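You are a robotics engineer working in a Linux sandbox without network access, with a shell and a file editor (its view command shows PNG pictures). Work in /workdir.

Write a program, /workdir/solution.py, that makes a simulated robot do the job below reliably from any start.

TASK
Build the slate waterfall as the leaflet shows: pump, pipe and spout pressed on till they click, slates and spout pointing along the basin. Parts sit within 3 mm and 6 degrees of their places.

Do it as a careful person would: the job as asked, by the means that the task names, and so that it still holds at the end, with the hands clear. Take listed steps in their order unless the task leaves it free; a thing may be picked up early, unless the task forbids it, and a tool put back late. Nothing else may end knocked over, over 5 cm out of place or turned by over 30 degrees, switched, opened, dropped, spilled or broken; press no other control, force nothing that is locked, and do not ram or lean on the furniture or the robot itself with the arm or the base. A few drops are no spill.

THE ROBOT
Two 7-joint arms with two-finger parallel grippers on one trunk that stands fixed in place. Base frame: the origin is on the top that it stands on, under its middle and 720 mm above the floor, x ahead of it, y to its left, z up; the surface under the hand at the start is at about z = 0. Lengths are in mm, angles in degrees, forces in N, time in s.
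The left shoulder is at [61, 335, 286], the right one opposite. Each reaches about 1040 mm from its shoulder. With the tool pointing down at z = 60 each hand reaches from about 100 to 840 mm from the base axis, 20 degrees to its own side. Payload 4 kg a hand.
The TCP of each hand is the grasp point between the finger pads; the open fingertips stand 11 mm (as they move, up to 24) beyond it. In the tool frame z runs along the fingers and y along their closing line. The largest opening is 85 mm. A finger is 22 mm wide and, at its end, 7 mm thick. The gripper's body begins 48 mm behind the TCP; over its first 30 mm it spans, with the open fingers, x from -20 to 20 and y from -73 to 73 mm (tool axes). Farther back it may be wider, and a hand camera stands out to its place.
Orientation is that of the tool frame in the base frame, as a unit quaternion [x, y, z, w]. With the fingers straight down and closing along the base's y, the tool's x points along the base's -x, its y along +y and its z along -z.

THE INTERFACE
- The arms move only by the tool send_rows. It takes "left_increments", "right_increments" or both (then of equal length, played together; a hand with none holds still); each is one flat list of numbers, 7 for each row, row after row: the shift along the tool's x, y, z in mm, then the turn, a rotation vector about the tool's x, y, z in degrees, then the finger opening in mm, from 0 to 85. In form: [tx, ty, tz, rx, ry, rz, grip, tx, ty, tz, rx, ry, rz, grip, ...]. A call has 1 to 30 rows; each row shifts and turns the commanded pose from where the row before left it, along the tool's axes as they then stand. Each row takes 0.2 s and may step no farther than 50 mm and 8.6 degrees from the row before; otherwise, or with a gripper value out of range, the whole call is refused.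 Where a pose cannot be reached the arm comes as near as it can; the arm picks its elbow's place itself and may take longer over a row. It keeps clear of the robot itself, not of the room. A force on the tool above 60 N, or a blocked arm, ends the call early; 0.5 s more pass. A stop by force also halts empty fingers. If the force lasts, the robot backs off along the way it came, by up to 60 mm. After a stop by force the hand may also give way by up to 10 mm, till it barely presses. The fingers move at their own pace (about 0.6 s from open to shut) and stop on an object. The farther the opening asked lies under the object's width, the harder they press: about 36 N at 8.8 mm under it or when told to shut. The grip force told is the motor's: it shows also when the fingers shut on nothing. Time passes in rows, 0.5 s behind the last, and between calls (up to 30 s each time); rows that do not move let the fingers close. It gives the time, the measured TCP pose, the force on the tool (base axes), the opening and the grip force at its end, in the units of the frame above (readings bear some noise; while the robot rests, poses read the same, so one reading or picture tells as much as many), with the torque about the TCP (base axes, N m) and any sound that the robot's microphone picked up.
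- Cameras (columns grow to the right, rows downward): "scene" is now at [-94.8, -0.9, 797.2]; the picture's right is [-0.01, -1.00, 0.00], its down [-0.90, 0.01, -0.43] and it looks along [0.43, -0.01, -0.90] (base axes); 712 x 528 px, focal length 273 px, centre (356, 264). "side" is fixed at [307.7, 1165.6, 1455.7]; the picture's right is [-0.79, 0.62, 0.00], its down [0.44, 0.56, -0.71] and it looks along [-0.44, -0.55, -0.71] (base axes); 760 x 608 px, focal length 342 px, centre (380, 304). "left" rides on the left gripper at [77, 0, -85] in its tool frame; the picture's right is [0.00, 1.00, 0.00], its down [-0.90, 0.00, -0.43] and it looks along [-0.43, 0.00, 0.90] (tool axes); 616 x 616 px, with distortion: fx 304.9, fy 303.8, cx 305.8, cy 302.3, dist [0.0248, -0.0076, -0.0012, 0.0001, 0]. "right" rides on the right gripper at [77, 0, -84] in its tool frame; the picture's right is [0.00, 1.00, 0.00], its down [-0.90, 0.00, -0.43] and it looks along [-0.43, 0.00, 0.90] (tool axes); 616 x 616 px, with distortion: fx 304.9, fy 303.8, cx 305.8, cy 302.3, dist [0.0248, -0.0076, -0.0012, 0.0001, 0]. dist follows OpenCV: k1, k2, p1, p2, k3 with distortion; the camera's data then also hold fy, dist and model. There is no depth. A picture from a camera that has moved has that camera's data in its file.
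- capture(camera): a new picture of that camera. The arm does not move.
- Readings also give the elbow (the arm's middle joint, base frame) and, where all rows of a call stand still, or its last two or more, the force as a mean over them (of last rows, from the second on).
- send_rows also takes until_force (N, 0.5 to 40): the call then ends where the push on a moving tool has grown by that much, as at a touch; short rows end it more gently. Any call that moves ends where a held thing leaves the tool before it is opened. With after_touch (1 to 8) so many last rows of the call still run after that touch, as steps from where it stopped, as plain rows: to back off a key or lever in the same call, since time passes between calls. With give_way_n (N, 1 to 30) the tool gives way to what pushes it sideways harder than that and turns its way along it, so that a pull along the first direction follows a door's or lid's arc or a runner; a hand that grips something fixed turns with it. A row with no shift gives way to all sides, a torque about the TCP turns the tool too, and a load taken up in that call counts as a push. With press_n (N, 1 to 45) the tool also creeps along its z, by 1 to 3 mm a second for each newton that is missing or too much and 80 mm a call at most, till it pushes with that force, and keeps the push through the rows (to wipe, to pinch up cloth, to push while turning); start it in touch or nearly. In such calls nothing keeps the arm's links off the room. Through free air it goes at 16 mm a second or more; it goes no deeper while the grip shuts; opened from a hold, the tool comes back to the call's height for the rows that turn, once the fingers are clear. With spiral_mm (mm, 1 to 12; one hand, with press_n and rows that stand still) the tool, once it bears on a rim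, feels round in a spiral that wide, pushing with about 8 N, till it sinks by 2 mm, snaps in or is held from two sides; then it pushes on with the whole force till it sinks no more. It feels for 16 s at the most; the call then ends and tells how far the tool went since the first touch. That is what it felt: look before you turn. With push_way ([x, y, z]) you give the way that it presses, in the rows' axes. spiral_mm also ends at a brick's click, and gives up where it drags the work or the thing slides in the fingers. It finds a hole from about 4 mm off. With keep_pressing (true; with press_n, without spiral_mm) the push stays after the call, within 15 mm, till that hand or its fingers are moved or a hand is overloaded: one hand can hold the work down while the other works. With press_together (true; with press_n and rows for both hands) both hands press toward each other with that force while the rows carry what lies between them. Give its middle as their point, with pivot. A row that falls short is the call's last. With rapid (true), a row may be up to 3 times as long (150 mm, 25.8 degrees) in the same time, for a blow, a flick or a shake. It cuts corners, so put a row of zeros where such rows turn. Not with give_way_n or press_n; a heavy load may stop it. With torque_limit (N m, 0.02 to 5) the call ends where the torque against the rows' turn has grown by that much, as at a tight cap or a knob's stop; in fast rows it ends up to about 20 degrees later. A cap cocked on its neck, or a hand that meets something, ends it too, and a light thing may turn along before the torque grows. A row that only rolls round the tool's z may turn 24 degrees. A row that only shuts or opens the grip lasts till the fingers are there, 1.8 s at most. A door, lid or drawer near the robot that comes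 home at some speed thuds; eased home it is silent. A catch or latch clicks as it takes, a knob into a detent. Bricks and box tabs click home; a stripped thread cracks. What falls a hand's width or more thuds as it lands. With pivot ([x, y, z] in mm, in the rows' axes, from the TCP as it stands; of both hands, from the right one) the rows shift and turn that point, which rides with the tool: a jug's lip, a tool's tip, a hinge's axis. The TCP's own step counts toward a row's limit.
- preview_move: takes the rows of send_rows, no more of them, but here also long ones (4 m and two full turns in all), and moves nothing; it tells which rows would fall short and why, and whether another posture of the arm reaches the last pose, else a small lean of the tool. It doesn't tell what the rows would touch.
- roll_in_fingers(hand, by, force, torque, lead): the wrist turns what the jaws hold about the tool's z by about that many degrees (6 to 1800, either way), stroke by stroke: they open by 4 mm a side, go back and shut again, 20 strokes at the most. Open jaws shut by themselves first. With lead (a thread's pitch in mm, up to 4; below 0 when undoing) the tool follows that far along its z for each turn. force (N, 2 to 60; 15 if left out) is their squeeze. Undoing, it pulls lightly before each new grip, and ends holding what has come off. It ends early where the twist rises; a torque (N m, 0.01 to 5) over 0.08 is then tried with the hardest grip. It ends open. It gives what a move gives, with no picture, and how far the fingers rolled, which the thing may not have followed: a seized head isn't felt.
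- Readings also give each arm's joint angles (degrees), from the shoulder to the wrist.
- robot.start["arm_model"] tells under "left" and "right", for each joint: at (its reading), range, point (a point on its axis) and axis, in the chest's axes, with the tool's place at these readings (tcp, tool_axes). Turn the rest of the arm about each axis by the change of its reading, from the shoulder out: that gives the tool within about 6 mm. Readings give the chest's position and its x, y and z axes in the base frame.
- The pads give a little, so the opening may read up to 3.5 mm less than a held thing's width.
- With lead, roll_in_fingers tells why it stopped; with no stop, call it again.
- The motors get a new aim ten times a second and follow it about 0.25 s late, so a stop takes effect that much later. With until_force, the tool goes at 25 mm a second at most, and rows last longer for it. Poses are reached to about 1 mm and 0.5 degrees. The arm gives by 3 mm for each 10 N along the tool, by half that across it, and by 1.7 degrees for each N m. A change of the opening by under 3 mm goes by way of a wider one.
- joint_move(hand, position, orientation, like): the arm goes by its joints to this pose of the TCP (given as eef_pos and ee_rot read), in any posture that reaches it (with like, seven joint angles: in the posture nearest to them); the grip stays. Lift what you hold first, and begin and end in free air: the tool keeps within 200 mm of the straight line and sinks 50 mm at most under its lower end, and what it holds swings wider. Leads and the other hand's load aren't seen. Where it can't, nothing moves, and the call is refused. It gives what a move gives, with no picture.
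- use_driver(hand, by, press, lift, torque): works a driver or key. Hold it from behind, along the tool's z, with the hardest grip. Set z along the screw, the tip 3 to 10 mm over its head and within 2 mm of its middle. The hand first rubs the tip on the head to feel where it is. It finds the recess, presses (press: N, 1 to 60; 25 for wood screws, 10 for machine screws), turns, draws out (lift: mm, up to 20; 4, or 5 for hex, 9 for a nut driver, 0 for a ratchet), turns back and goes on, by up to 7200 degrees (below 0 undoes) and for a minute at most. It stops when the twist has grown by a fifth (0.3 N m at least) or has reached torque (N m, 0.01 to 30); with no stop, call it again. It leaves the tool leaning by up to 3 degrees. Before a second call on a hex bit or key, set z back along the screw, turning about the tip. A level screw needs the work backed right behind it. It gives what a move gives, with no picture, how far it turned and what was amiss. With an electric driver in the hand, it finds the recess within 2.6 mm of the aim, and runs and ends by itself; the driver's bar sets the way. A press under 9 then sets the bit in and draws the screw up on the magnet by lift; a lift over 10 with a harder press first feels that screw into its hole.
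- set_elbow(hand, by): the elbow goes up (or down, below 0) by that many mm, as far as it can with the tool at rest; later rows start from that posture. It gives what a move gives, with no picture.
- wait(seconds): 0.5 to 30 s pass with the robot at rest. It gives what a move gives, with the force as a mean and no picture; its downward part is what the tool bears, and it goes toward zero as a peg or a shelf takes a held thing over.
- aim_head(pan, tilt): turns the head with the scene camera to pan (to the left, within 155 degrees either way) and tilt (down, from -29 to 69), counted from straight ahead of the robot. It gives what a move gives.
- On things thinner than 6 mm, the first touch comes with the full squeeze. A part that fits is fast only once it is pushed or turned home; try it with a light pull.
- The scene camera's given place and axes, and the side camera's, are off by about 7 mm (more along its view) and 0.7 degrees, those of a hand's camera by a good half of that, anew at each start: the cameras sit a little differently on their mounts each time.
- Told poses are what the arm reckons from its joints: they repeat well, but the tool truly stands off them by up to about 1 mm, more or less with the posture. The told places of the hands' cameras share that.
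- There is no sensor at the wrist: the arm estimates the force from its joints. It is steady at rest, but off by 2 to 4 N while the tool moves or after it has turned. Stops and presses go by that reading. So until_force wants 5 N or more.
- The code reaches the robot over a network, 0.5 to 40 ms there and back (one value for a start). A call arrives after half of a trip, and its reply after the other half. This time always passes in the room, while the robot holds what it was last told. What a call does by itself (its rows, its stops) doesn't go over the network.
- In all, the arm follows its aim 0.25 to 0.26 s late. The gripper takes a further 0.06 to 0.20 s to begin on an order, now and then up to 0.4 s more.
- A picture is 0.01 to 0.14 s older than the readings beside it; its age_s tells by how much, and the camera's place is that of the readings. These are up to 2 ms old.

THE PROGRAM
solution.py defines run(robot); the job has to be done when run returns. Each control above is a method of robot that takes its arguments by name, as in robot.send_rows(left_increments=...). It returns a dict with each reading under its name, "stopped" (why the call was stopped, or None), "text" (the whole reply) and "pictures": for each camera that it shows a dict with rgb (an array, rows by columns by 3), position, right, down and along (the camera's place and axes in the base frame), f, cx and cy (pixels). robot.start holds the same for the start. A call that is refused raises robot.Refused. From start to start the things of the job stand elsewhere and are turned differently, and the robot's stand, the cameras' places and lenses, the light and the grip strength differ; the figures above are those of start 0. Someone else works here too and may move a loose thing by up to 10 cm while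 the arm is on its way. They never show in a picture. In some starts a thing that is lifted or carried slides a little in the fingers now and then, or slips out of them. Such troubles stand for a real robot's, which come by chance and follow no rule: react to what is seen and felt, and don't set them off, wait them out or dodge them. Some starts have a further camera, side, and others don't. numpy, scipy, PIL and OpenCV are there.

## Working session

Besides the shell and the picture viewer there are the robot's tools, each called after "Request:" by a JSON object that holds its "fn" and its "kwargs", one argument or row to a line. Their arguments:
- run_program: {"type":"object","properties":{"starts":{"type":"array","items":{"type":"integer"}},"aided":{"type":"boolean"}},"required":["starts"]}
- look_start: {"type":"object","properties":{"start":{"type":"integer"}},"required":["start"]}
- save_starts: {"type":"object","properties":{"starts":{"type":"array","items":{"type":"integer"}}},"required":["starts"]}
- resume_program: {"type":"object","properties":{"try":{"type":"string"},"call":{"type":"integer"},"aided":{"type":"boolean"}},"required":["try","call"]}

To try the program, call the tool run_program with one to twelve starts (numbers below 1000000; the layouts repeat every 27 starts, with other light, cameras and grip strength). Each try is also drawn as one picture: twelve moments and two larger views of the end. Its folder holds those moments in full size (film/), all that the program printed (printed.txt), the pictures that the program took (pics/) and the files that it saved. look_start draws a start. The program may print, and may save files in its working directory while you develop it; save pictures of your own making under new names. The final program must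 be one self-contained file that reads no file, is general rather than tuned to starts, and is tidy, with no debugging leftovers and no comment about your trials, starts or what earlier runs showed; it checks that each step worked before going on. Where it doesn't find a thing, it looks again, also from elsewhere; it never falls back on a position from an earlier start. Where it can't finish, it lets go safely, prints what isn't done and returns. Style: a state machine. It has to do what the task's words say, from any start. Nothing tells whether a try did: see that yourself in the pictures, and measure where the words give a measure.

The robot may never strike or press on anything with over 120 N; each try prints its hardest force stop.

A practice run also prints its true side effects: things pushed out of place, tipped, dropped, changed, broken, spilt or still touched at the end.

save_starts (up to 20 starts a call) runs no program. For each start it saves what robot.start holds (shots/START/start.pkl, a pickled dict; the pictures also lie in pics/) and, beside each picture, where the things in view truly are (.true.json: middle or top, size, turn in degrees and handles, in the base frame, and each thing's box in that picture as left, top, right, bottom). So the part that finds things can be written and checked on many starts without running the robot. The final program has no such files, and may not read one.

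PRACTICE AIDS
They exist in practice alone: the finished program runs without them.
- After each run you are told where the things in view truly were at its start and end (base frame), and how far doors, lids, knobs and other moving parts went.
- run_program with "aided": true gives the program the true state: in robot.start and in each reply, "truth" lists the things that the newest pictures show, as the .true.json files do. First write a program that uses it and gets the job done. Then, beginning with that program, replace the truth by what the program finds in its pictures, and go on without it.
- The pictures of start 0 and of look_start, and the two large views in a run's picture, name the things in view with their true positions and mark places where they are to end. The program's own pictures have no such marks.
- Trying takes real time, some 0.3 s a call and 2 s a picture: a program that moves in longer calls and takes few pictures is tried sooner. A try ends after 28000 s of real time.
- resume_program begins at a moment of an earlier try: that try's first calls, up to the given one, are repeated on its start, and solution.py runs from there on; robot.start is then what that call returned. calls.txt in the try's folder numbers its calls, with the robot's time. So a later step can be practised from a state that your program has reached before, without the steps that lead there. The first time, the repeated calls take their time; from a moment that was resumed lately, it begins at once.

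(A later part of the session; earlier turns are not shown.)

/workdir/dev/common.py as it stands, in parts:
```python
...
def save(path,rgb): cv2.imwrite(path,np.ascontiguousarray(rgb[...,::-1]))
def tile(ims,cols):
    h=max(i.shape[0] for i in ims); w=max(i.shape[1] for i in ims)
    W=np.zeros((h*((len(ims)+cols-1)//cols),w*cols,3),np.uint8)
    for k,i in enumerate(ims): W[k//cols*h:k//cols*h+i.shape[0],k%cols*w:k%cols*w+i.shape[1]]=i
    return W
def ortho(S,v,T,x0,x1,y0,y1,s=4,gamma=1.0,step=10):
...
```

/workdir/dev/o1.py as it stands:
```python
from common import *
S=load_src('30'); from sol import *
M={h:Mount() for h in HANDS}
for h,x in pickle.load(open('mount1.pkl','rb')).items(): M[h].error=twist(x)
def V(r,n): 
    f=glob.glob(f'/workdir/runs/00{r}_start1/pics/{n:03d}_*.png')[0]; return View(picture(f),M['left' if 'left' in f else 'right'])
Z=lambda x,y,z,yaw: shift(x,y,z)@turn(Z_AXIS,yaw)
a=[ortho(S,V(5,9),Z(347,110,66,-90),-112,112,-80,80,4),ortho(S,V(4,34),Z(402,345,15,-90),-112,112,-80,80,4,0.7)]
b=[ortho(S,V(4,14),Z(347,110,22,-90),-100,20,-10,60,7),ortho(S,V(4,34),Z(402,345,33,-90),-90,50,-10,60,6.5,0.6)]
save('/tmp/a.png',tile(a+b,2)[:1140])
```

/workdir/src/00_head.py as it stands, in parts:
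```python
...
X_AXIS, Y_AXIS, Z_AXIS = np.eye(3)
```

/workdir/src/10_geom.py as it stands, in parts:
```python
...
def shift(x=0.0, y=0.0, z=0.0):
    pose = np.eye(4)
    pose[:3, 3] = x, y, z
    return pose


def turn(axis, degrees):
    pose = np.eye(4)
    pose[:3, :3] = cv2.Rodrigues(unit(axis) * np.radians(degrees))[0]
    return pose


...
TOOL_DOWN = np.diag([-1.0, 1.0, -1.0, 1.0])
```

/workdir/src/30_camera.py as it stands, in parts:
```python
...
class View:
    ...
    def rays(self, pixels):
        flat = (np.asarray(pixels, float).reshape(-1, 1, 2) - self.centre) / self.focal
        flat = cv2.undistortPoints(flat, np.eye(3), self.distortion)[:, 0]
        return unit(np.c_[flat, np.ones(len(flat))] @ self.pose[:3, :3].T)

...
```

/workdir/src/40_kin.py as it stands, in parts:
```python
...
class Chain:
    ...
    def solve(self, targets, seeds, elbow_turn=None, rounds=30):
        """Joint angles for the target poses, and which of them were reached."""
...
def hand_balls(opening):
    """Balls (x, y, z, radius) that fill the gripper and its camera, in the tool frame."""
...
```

View /tmp/a.png

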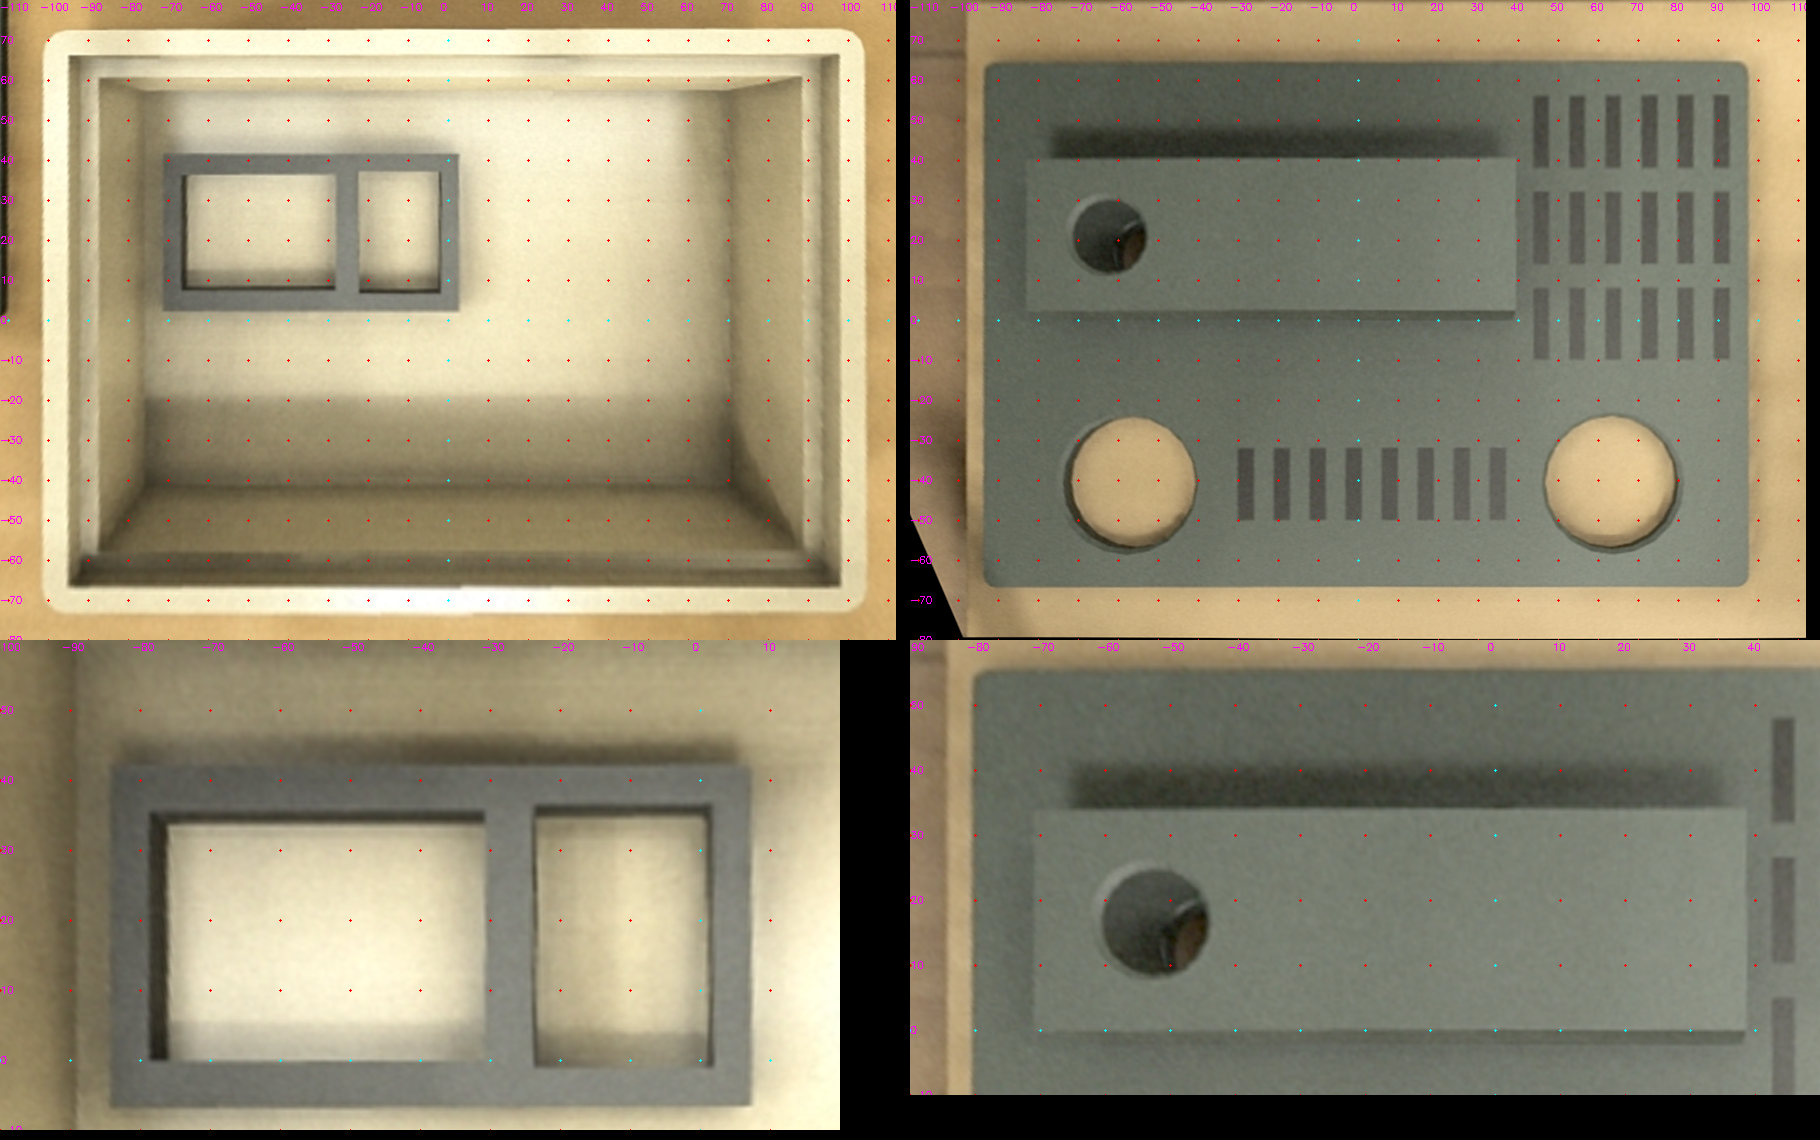

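```bash
cd /workdir/dev && head -7 o1.py > o0.py && cat o0.py - > o2.py <<'E'
up=turn(X_AXIS,90)
med=shift(188,-369,18)@turn(Z_AXIS,165)@turn([0.26,1,0],9)@shift(0,0,11)
a=[ortho(S,V(4,60),Z(263,-205,30,-90),-75,75,-35,35,6),ortho(S,V(5,74),med,-75,75,-35,35,6),ortho(S,V(5,84),Z(437,-388,32,83),-75,75,-35,35,6),
 np.hstack([ortho(S,V(5,86),Z(437,-388,10,83)@shift(0,0,0)@turn(Z_AXIS,90)@up,-37,37,-20,50,6,0.6),ortho(S,V(5,58),Z(263,-205,10,-90)@shift(-60,0,0)@turn(Z_AXIS,90)@up,-37,37,-20,50,6,0.6)])]
b=[ortho(S,V(5,34),Z(177,314,28,-164),-40,35,-35,35,6,0.5),ortho(S,V(5,30),Z(177,314,0,-164)@shift(0,17,0)@up,-40,35,-15,55,6,0.5),
   ortho(S,V(5,61),Z(343,-260,10,164)@up,-37,37,-20,50,6),ortho(S,V(5,69),Z(170,-127,0,90)@up,-52,52,-8,95,4)]
save('/tmp/a.png',np.vstack([tile(a,2),tile(b,4)]))
E
python3 o2.py
```

```text
(no output)
```

View /tmp/a.png

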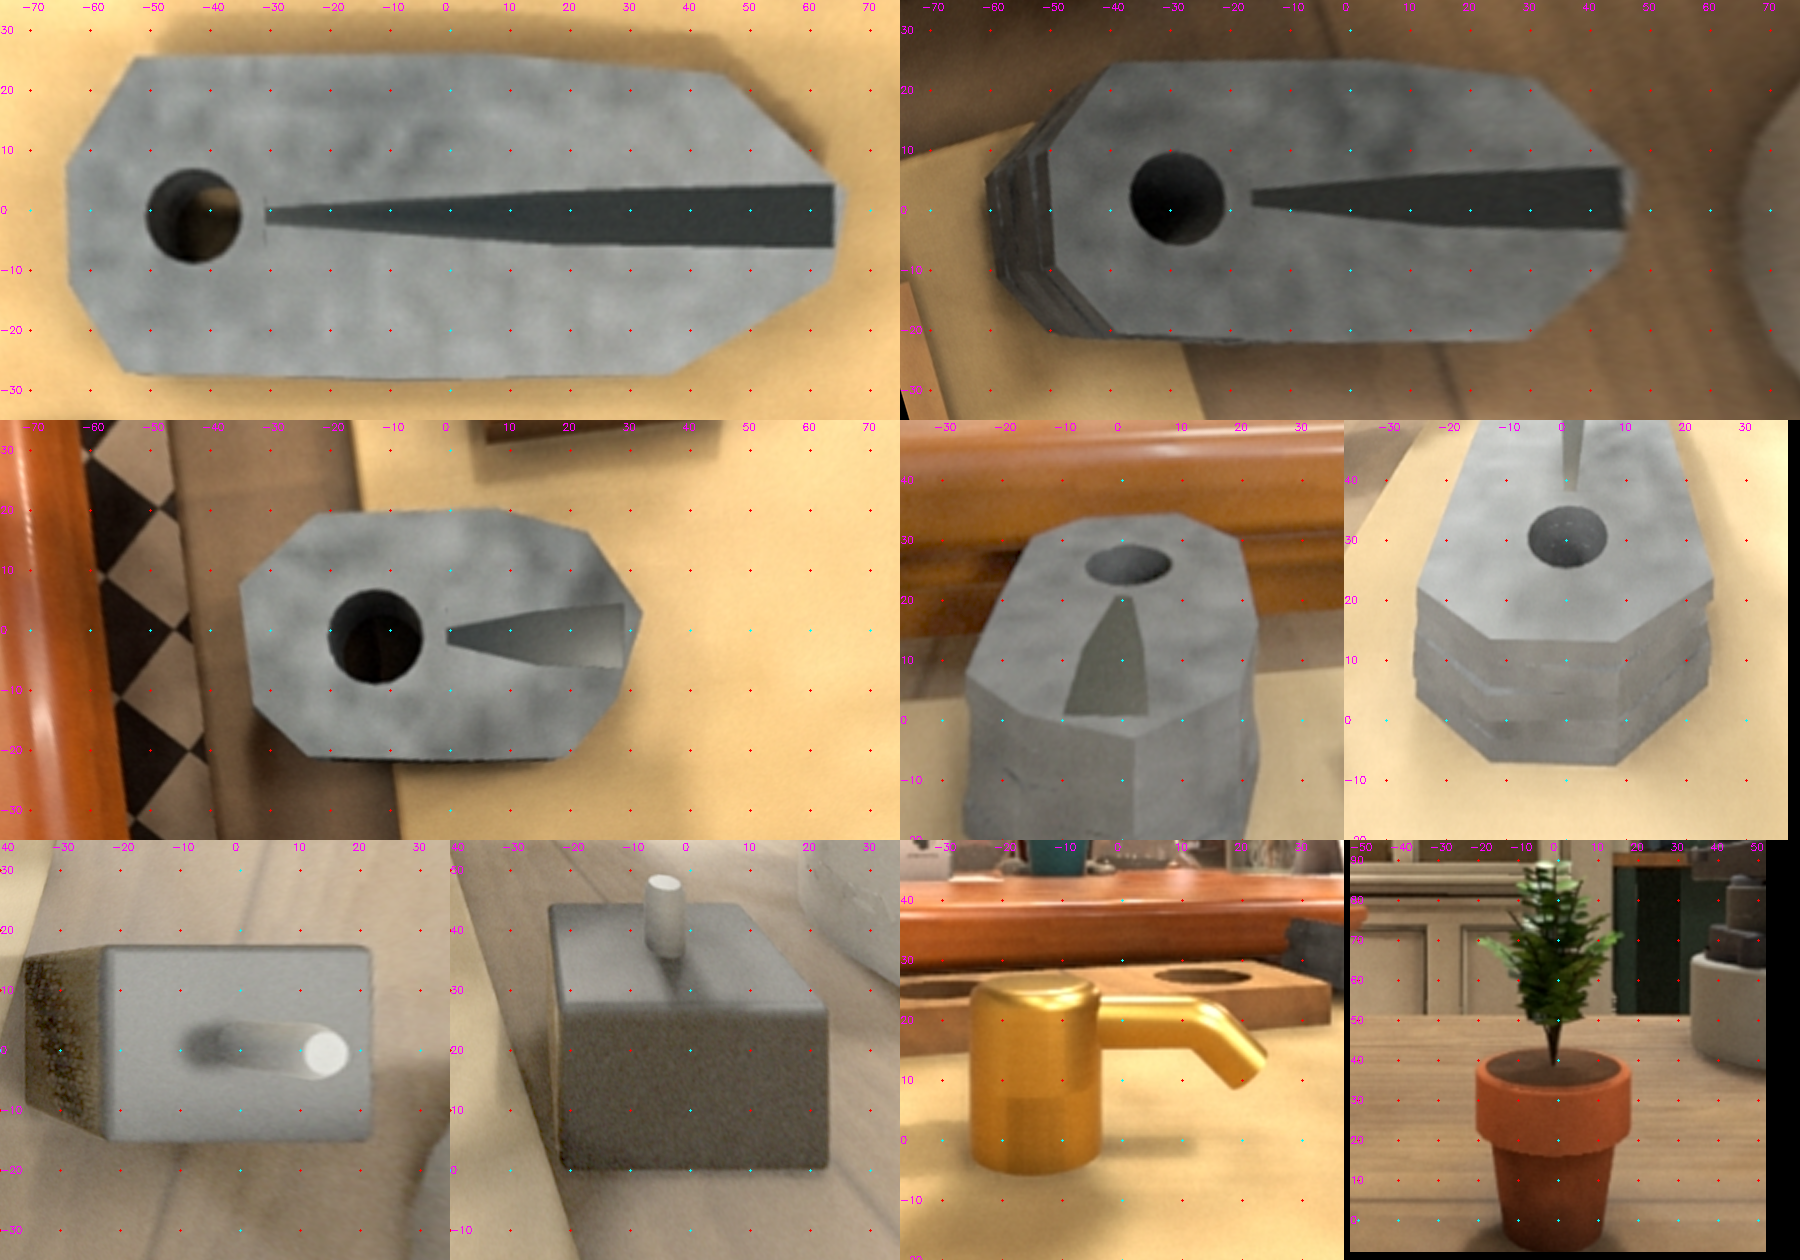

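```bash
cd /workdir/dev && cat o0.py - > o3.py <<'E'
exec(open('/workdir/src/40_kin.py').read(),S.__dict__)
T1=shift(330,80,150)@turn(Z_AXIS,270)@TOOL_DOWN; T2=shift(330,80,150)@turn(Z_AXIS,180)@TOOL_DOWN
YZ=np.array([[0,0,1,0],[1,0,0,0],[0,1,0,0],[0,0,0,1.]]); XZ=np.array([[1,0,0,0],[0,0,-1,0],[0,1,0,0],[0,0,0,1.]])
ims=[];s=3.5
for n,w,T,P,k,x0,x1 in ((42,85,T1,YZ,1,-20,90),(45,45,T1,YZ,1,-20,90),(48,10,T1,YZ,1,-20,90),(52,10,T2,XZ,0,-70,120)):
    im=ortho(S,V(5,n),T@P,x0,x1,-210,35,s,0.5,20)
    for b in S.hand_balls(w): cv2.circle(im,(int((b[k]-x0)*s),int((35-b[2])*s)),int(b[3]*s),(0,255,0),1)
    ims.append(im)
save('/tmp/a.png',np.hstack(ims))
# leaflet corners
def tri(obs):
    A=np.zeros((3,3));b=np.zeros(3)
    for v,p in obs:
        d=v.rays([p])[0]; P=np.eye(3)-np.outer(d,d); A+=P; b+=P@v.eye
    return np.linalg.solve(A,b).round(1)
u=lambda x,y:(615-x%616,419-y%420)
print(tri([(V(3,3),u(730,57)),(V(3,8),u(136,531))]),tri([(V(3,3),u(1132,57)),(V(3,6),u(1734,111))]),tri([(V(3,3),u(663,408)),(V(3,19),u(1372,1207))]),tri([(V(3,3),u(1209,411)),(V(3,15),u(504,1212))]))
a=[ortho(S,V(5,90),shift(0,0,10),180,520,-480,-230,2.6,1,20),ortho(S,V(5,56),shift(0,0,32),180,520,-480,-230,2.6,1,20),ortho(S,V(5,84),shift(0,0,40),180,520,-480,-230,2.6,1,20),ortho(S,V(4,39),shift(0,0,10),180,520,280,530,2.6,1,20)]
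save('/tmp/b.png',tile(a,2))
E
python3 o3.py
```

```text
[654.5  94.1 262.3] [ 663.7 -331.9  261. ] [ 5.071e+02  9.350e+01 -5.000e-01] [ 505.1 -326.8    3.1]
```

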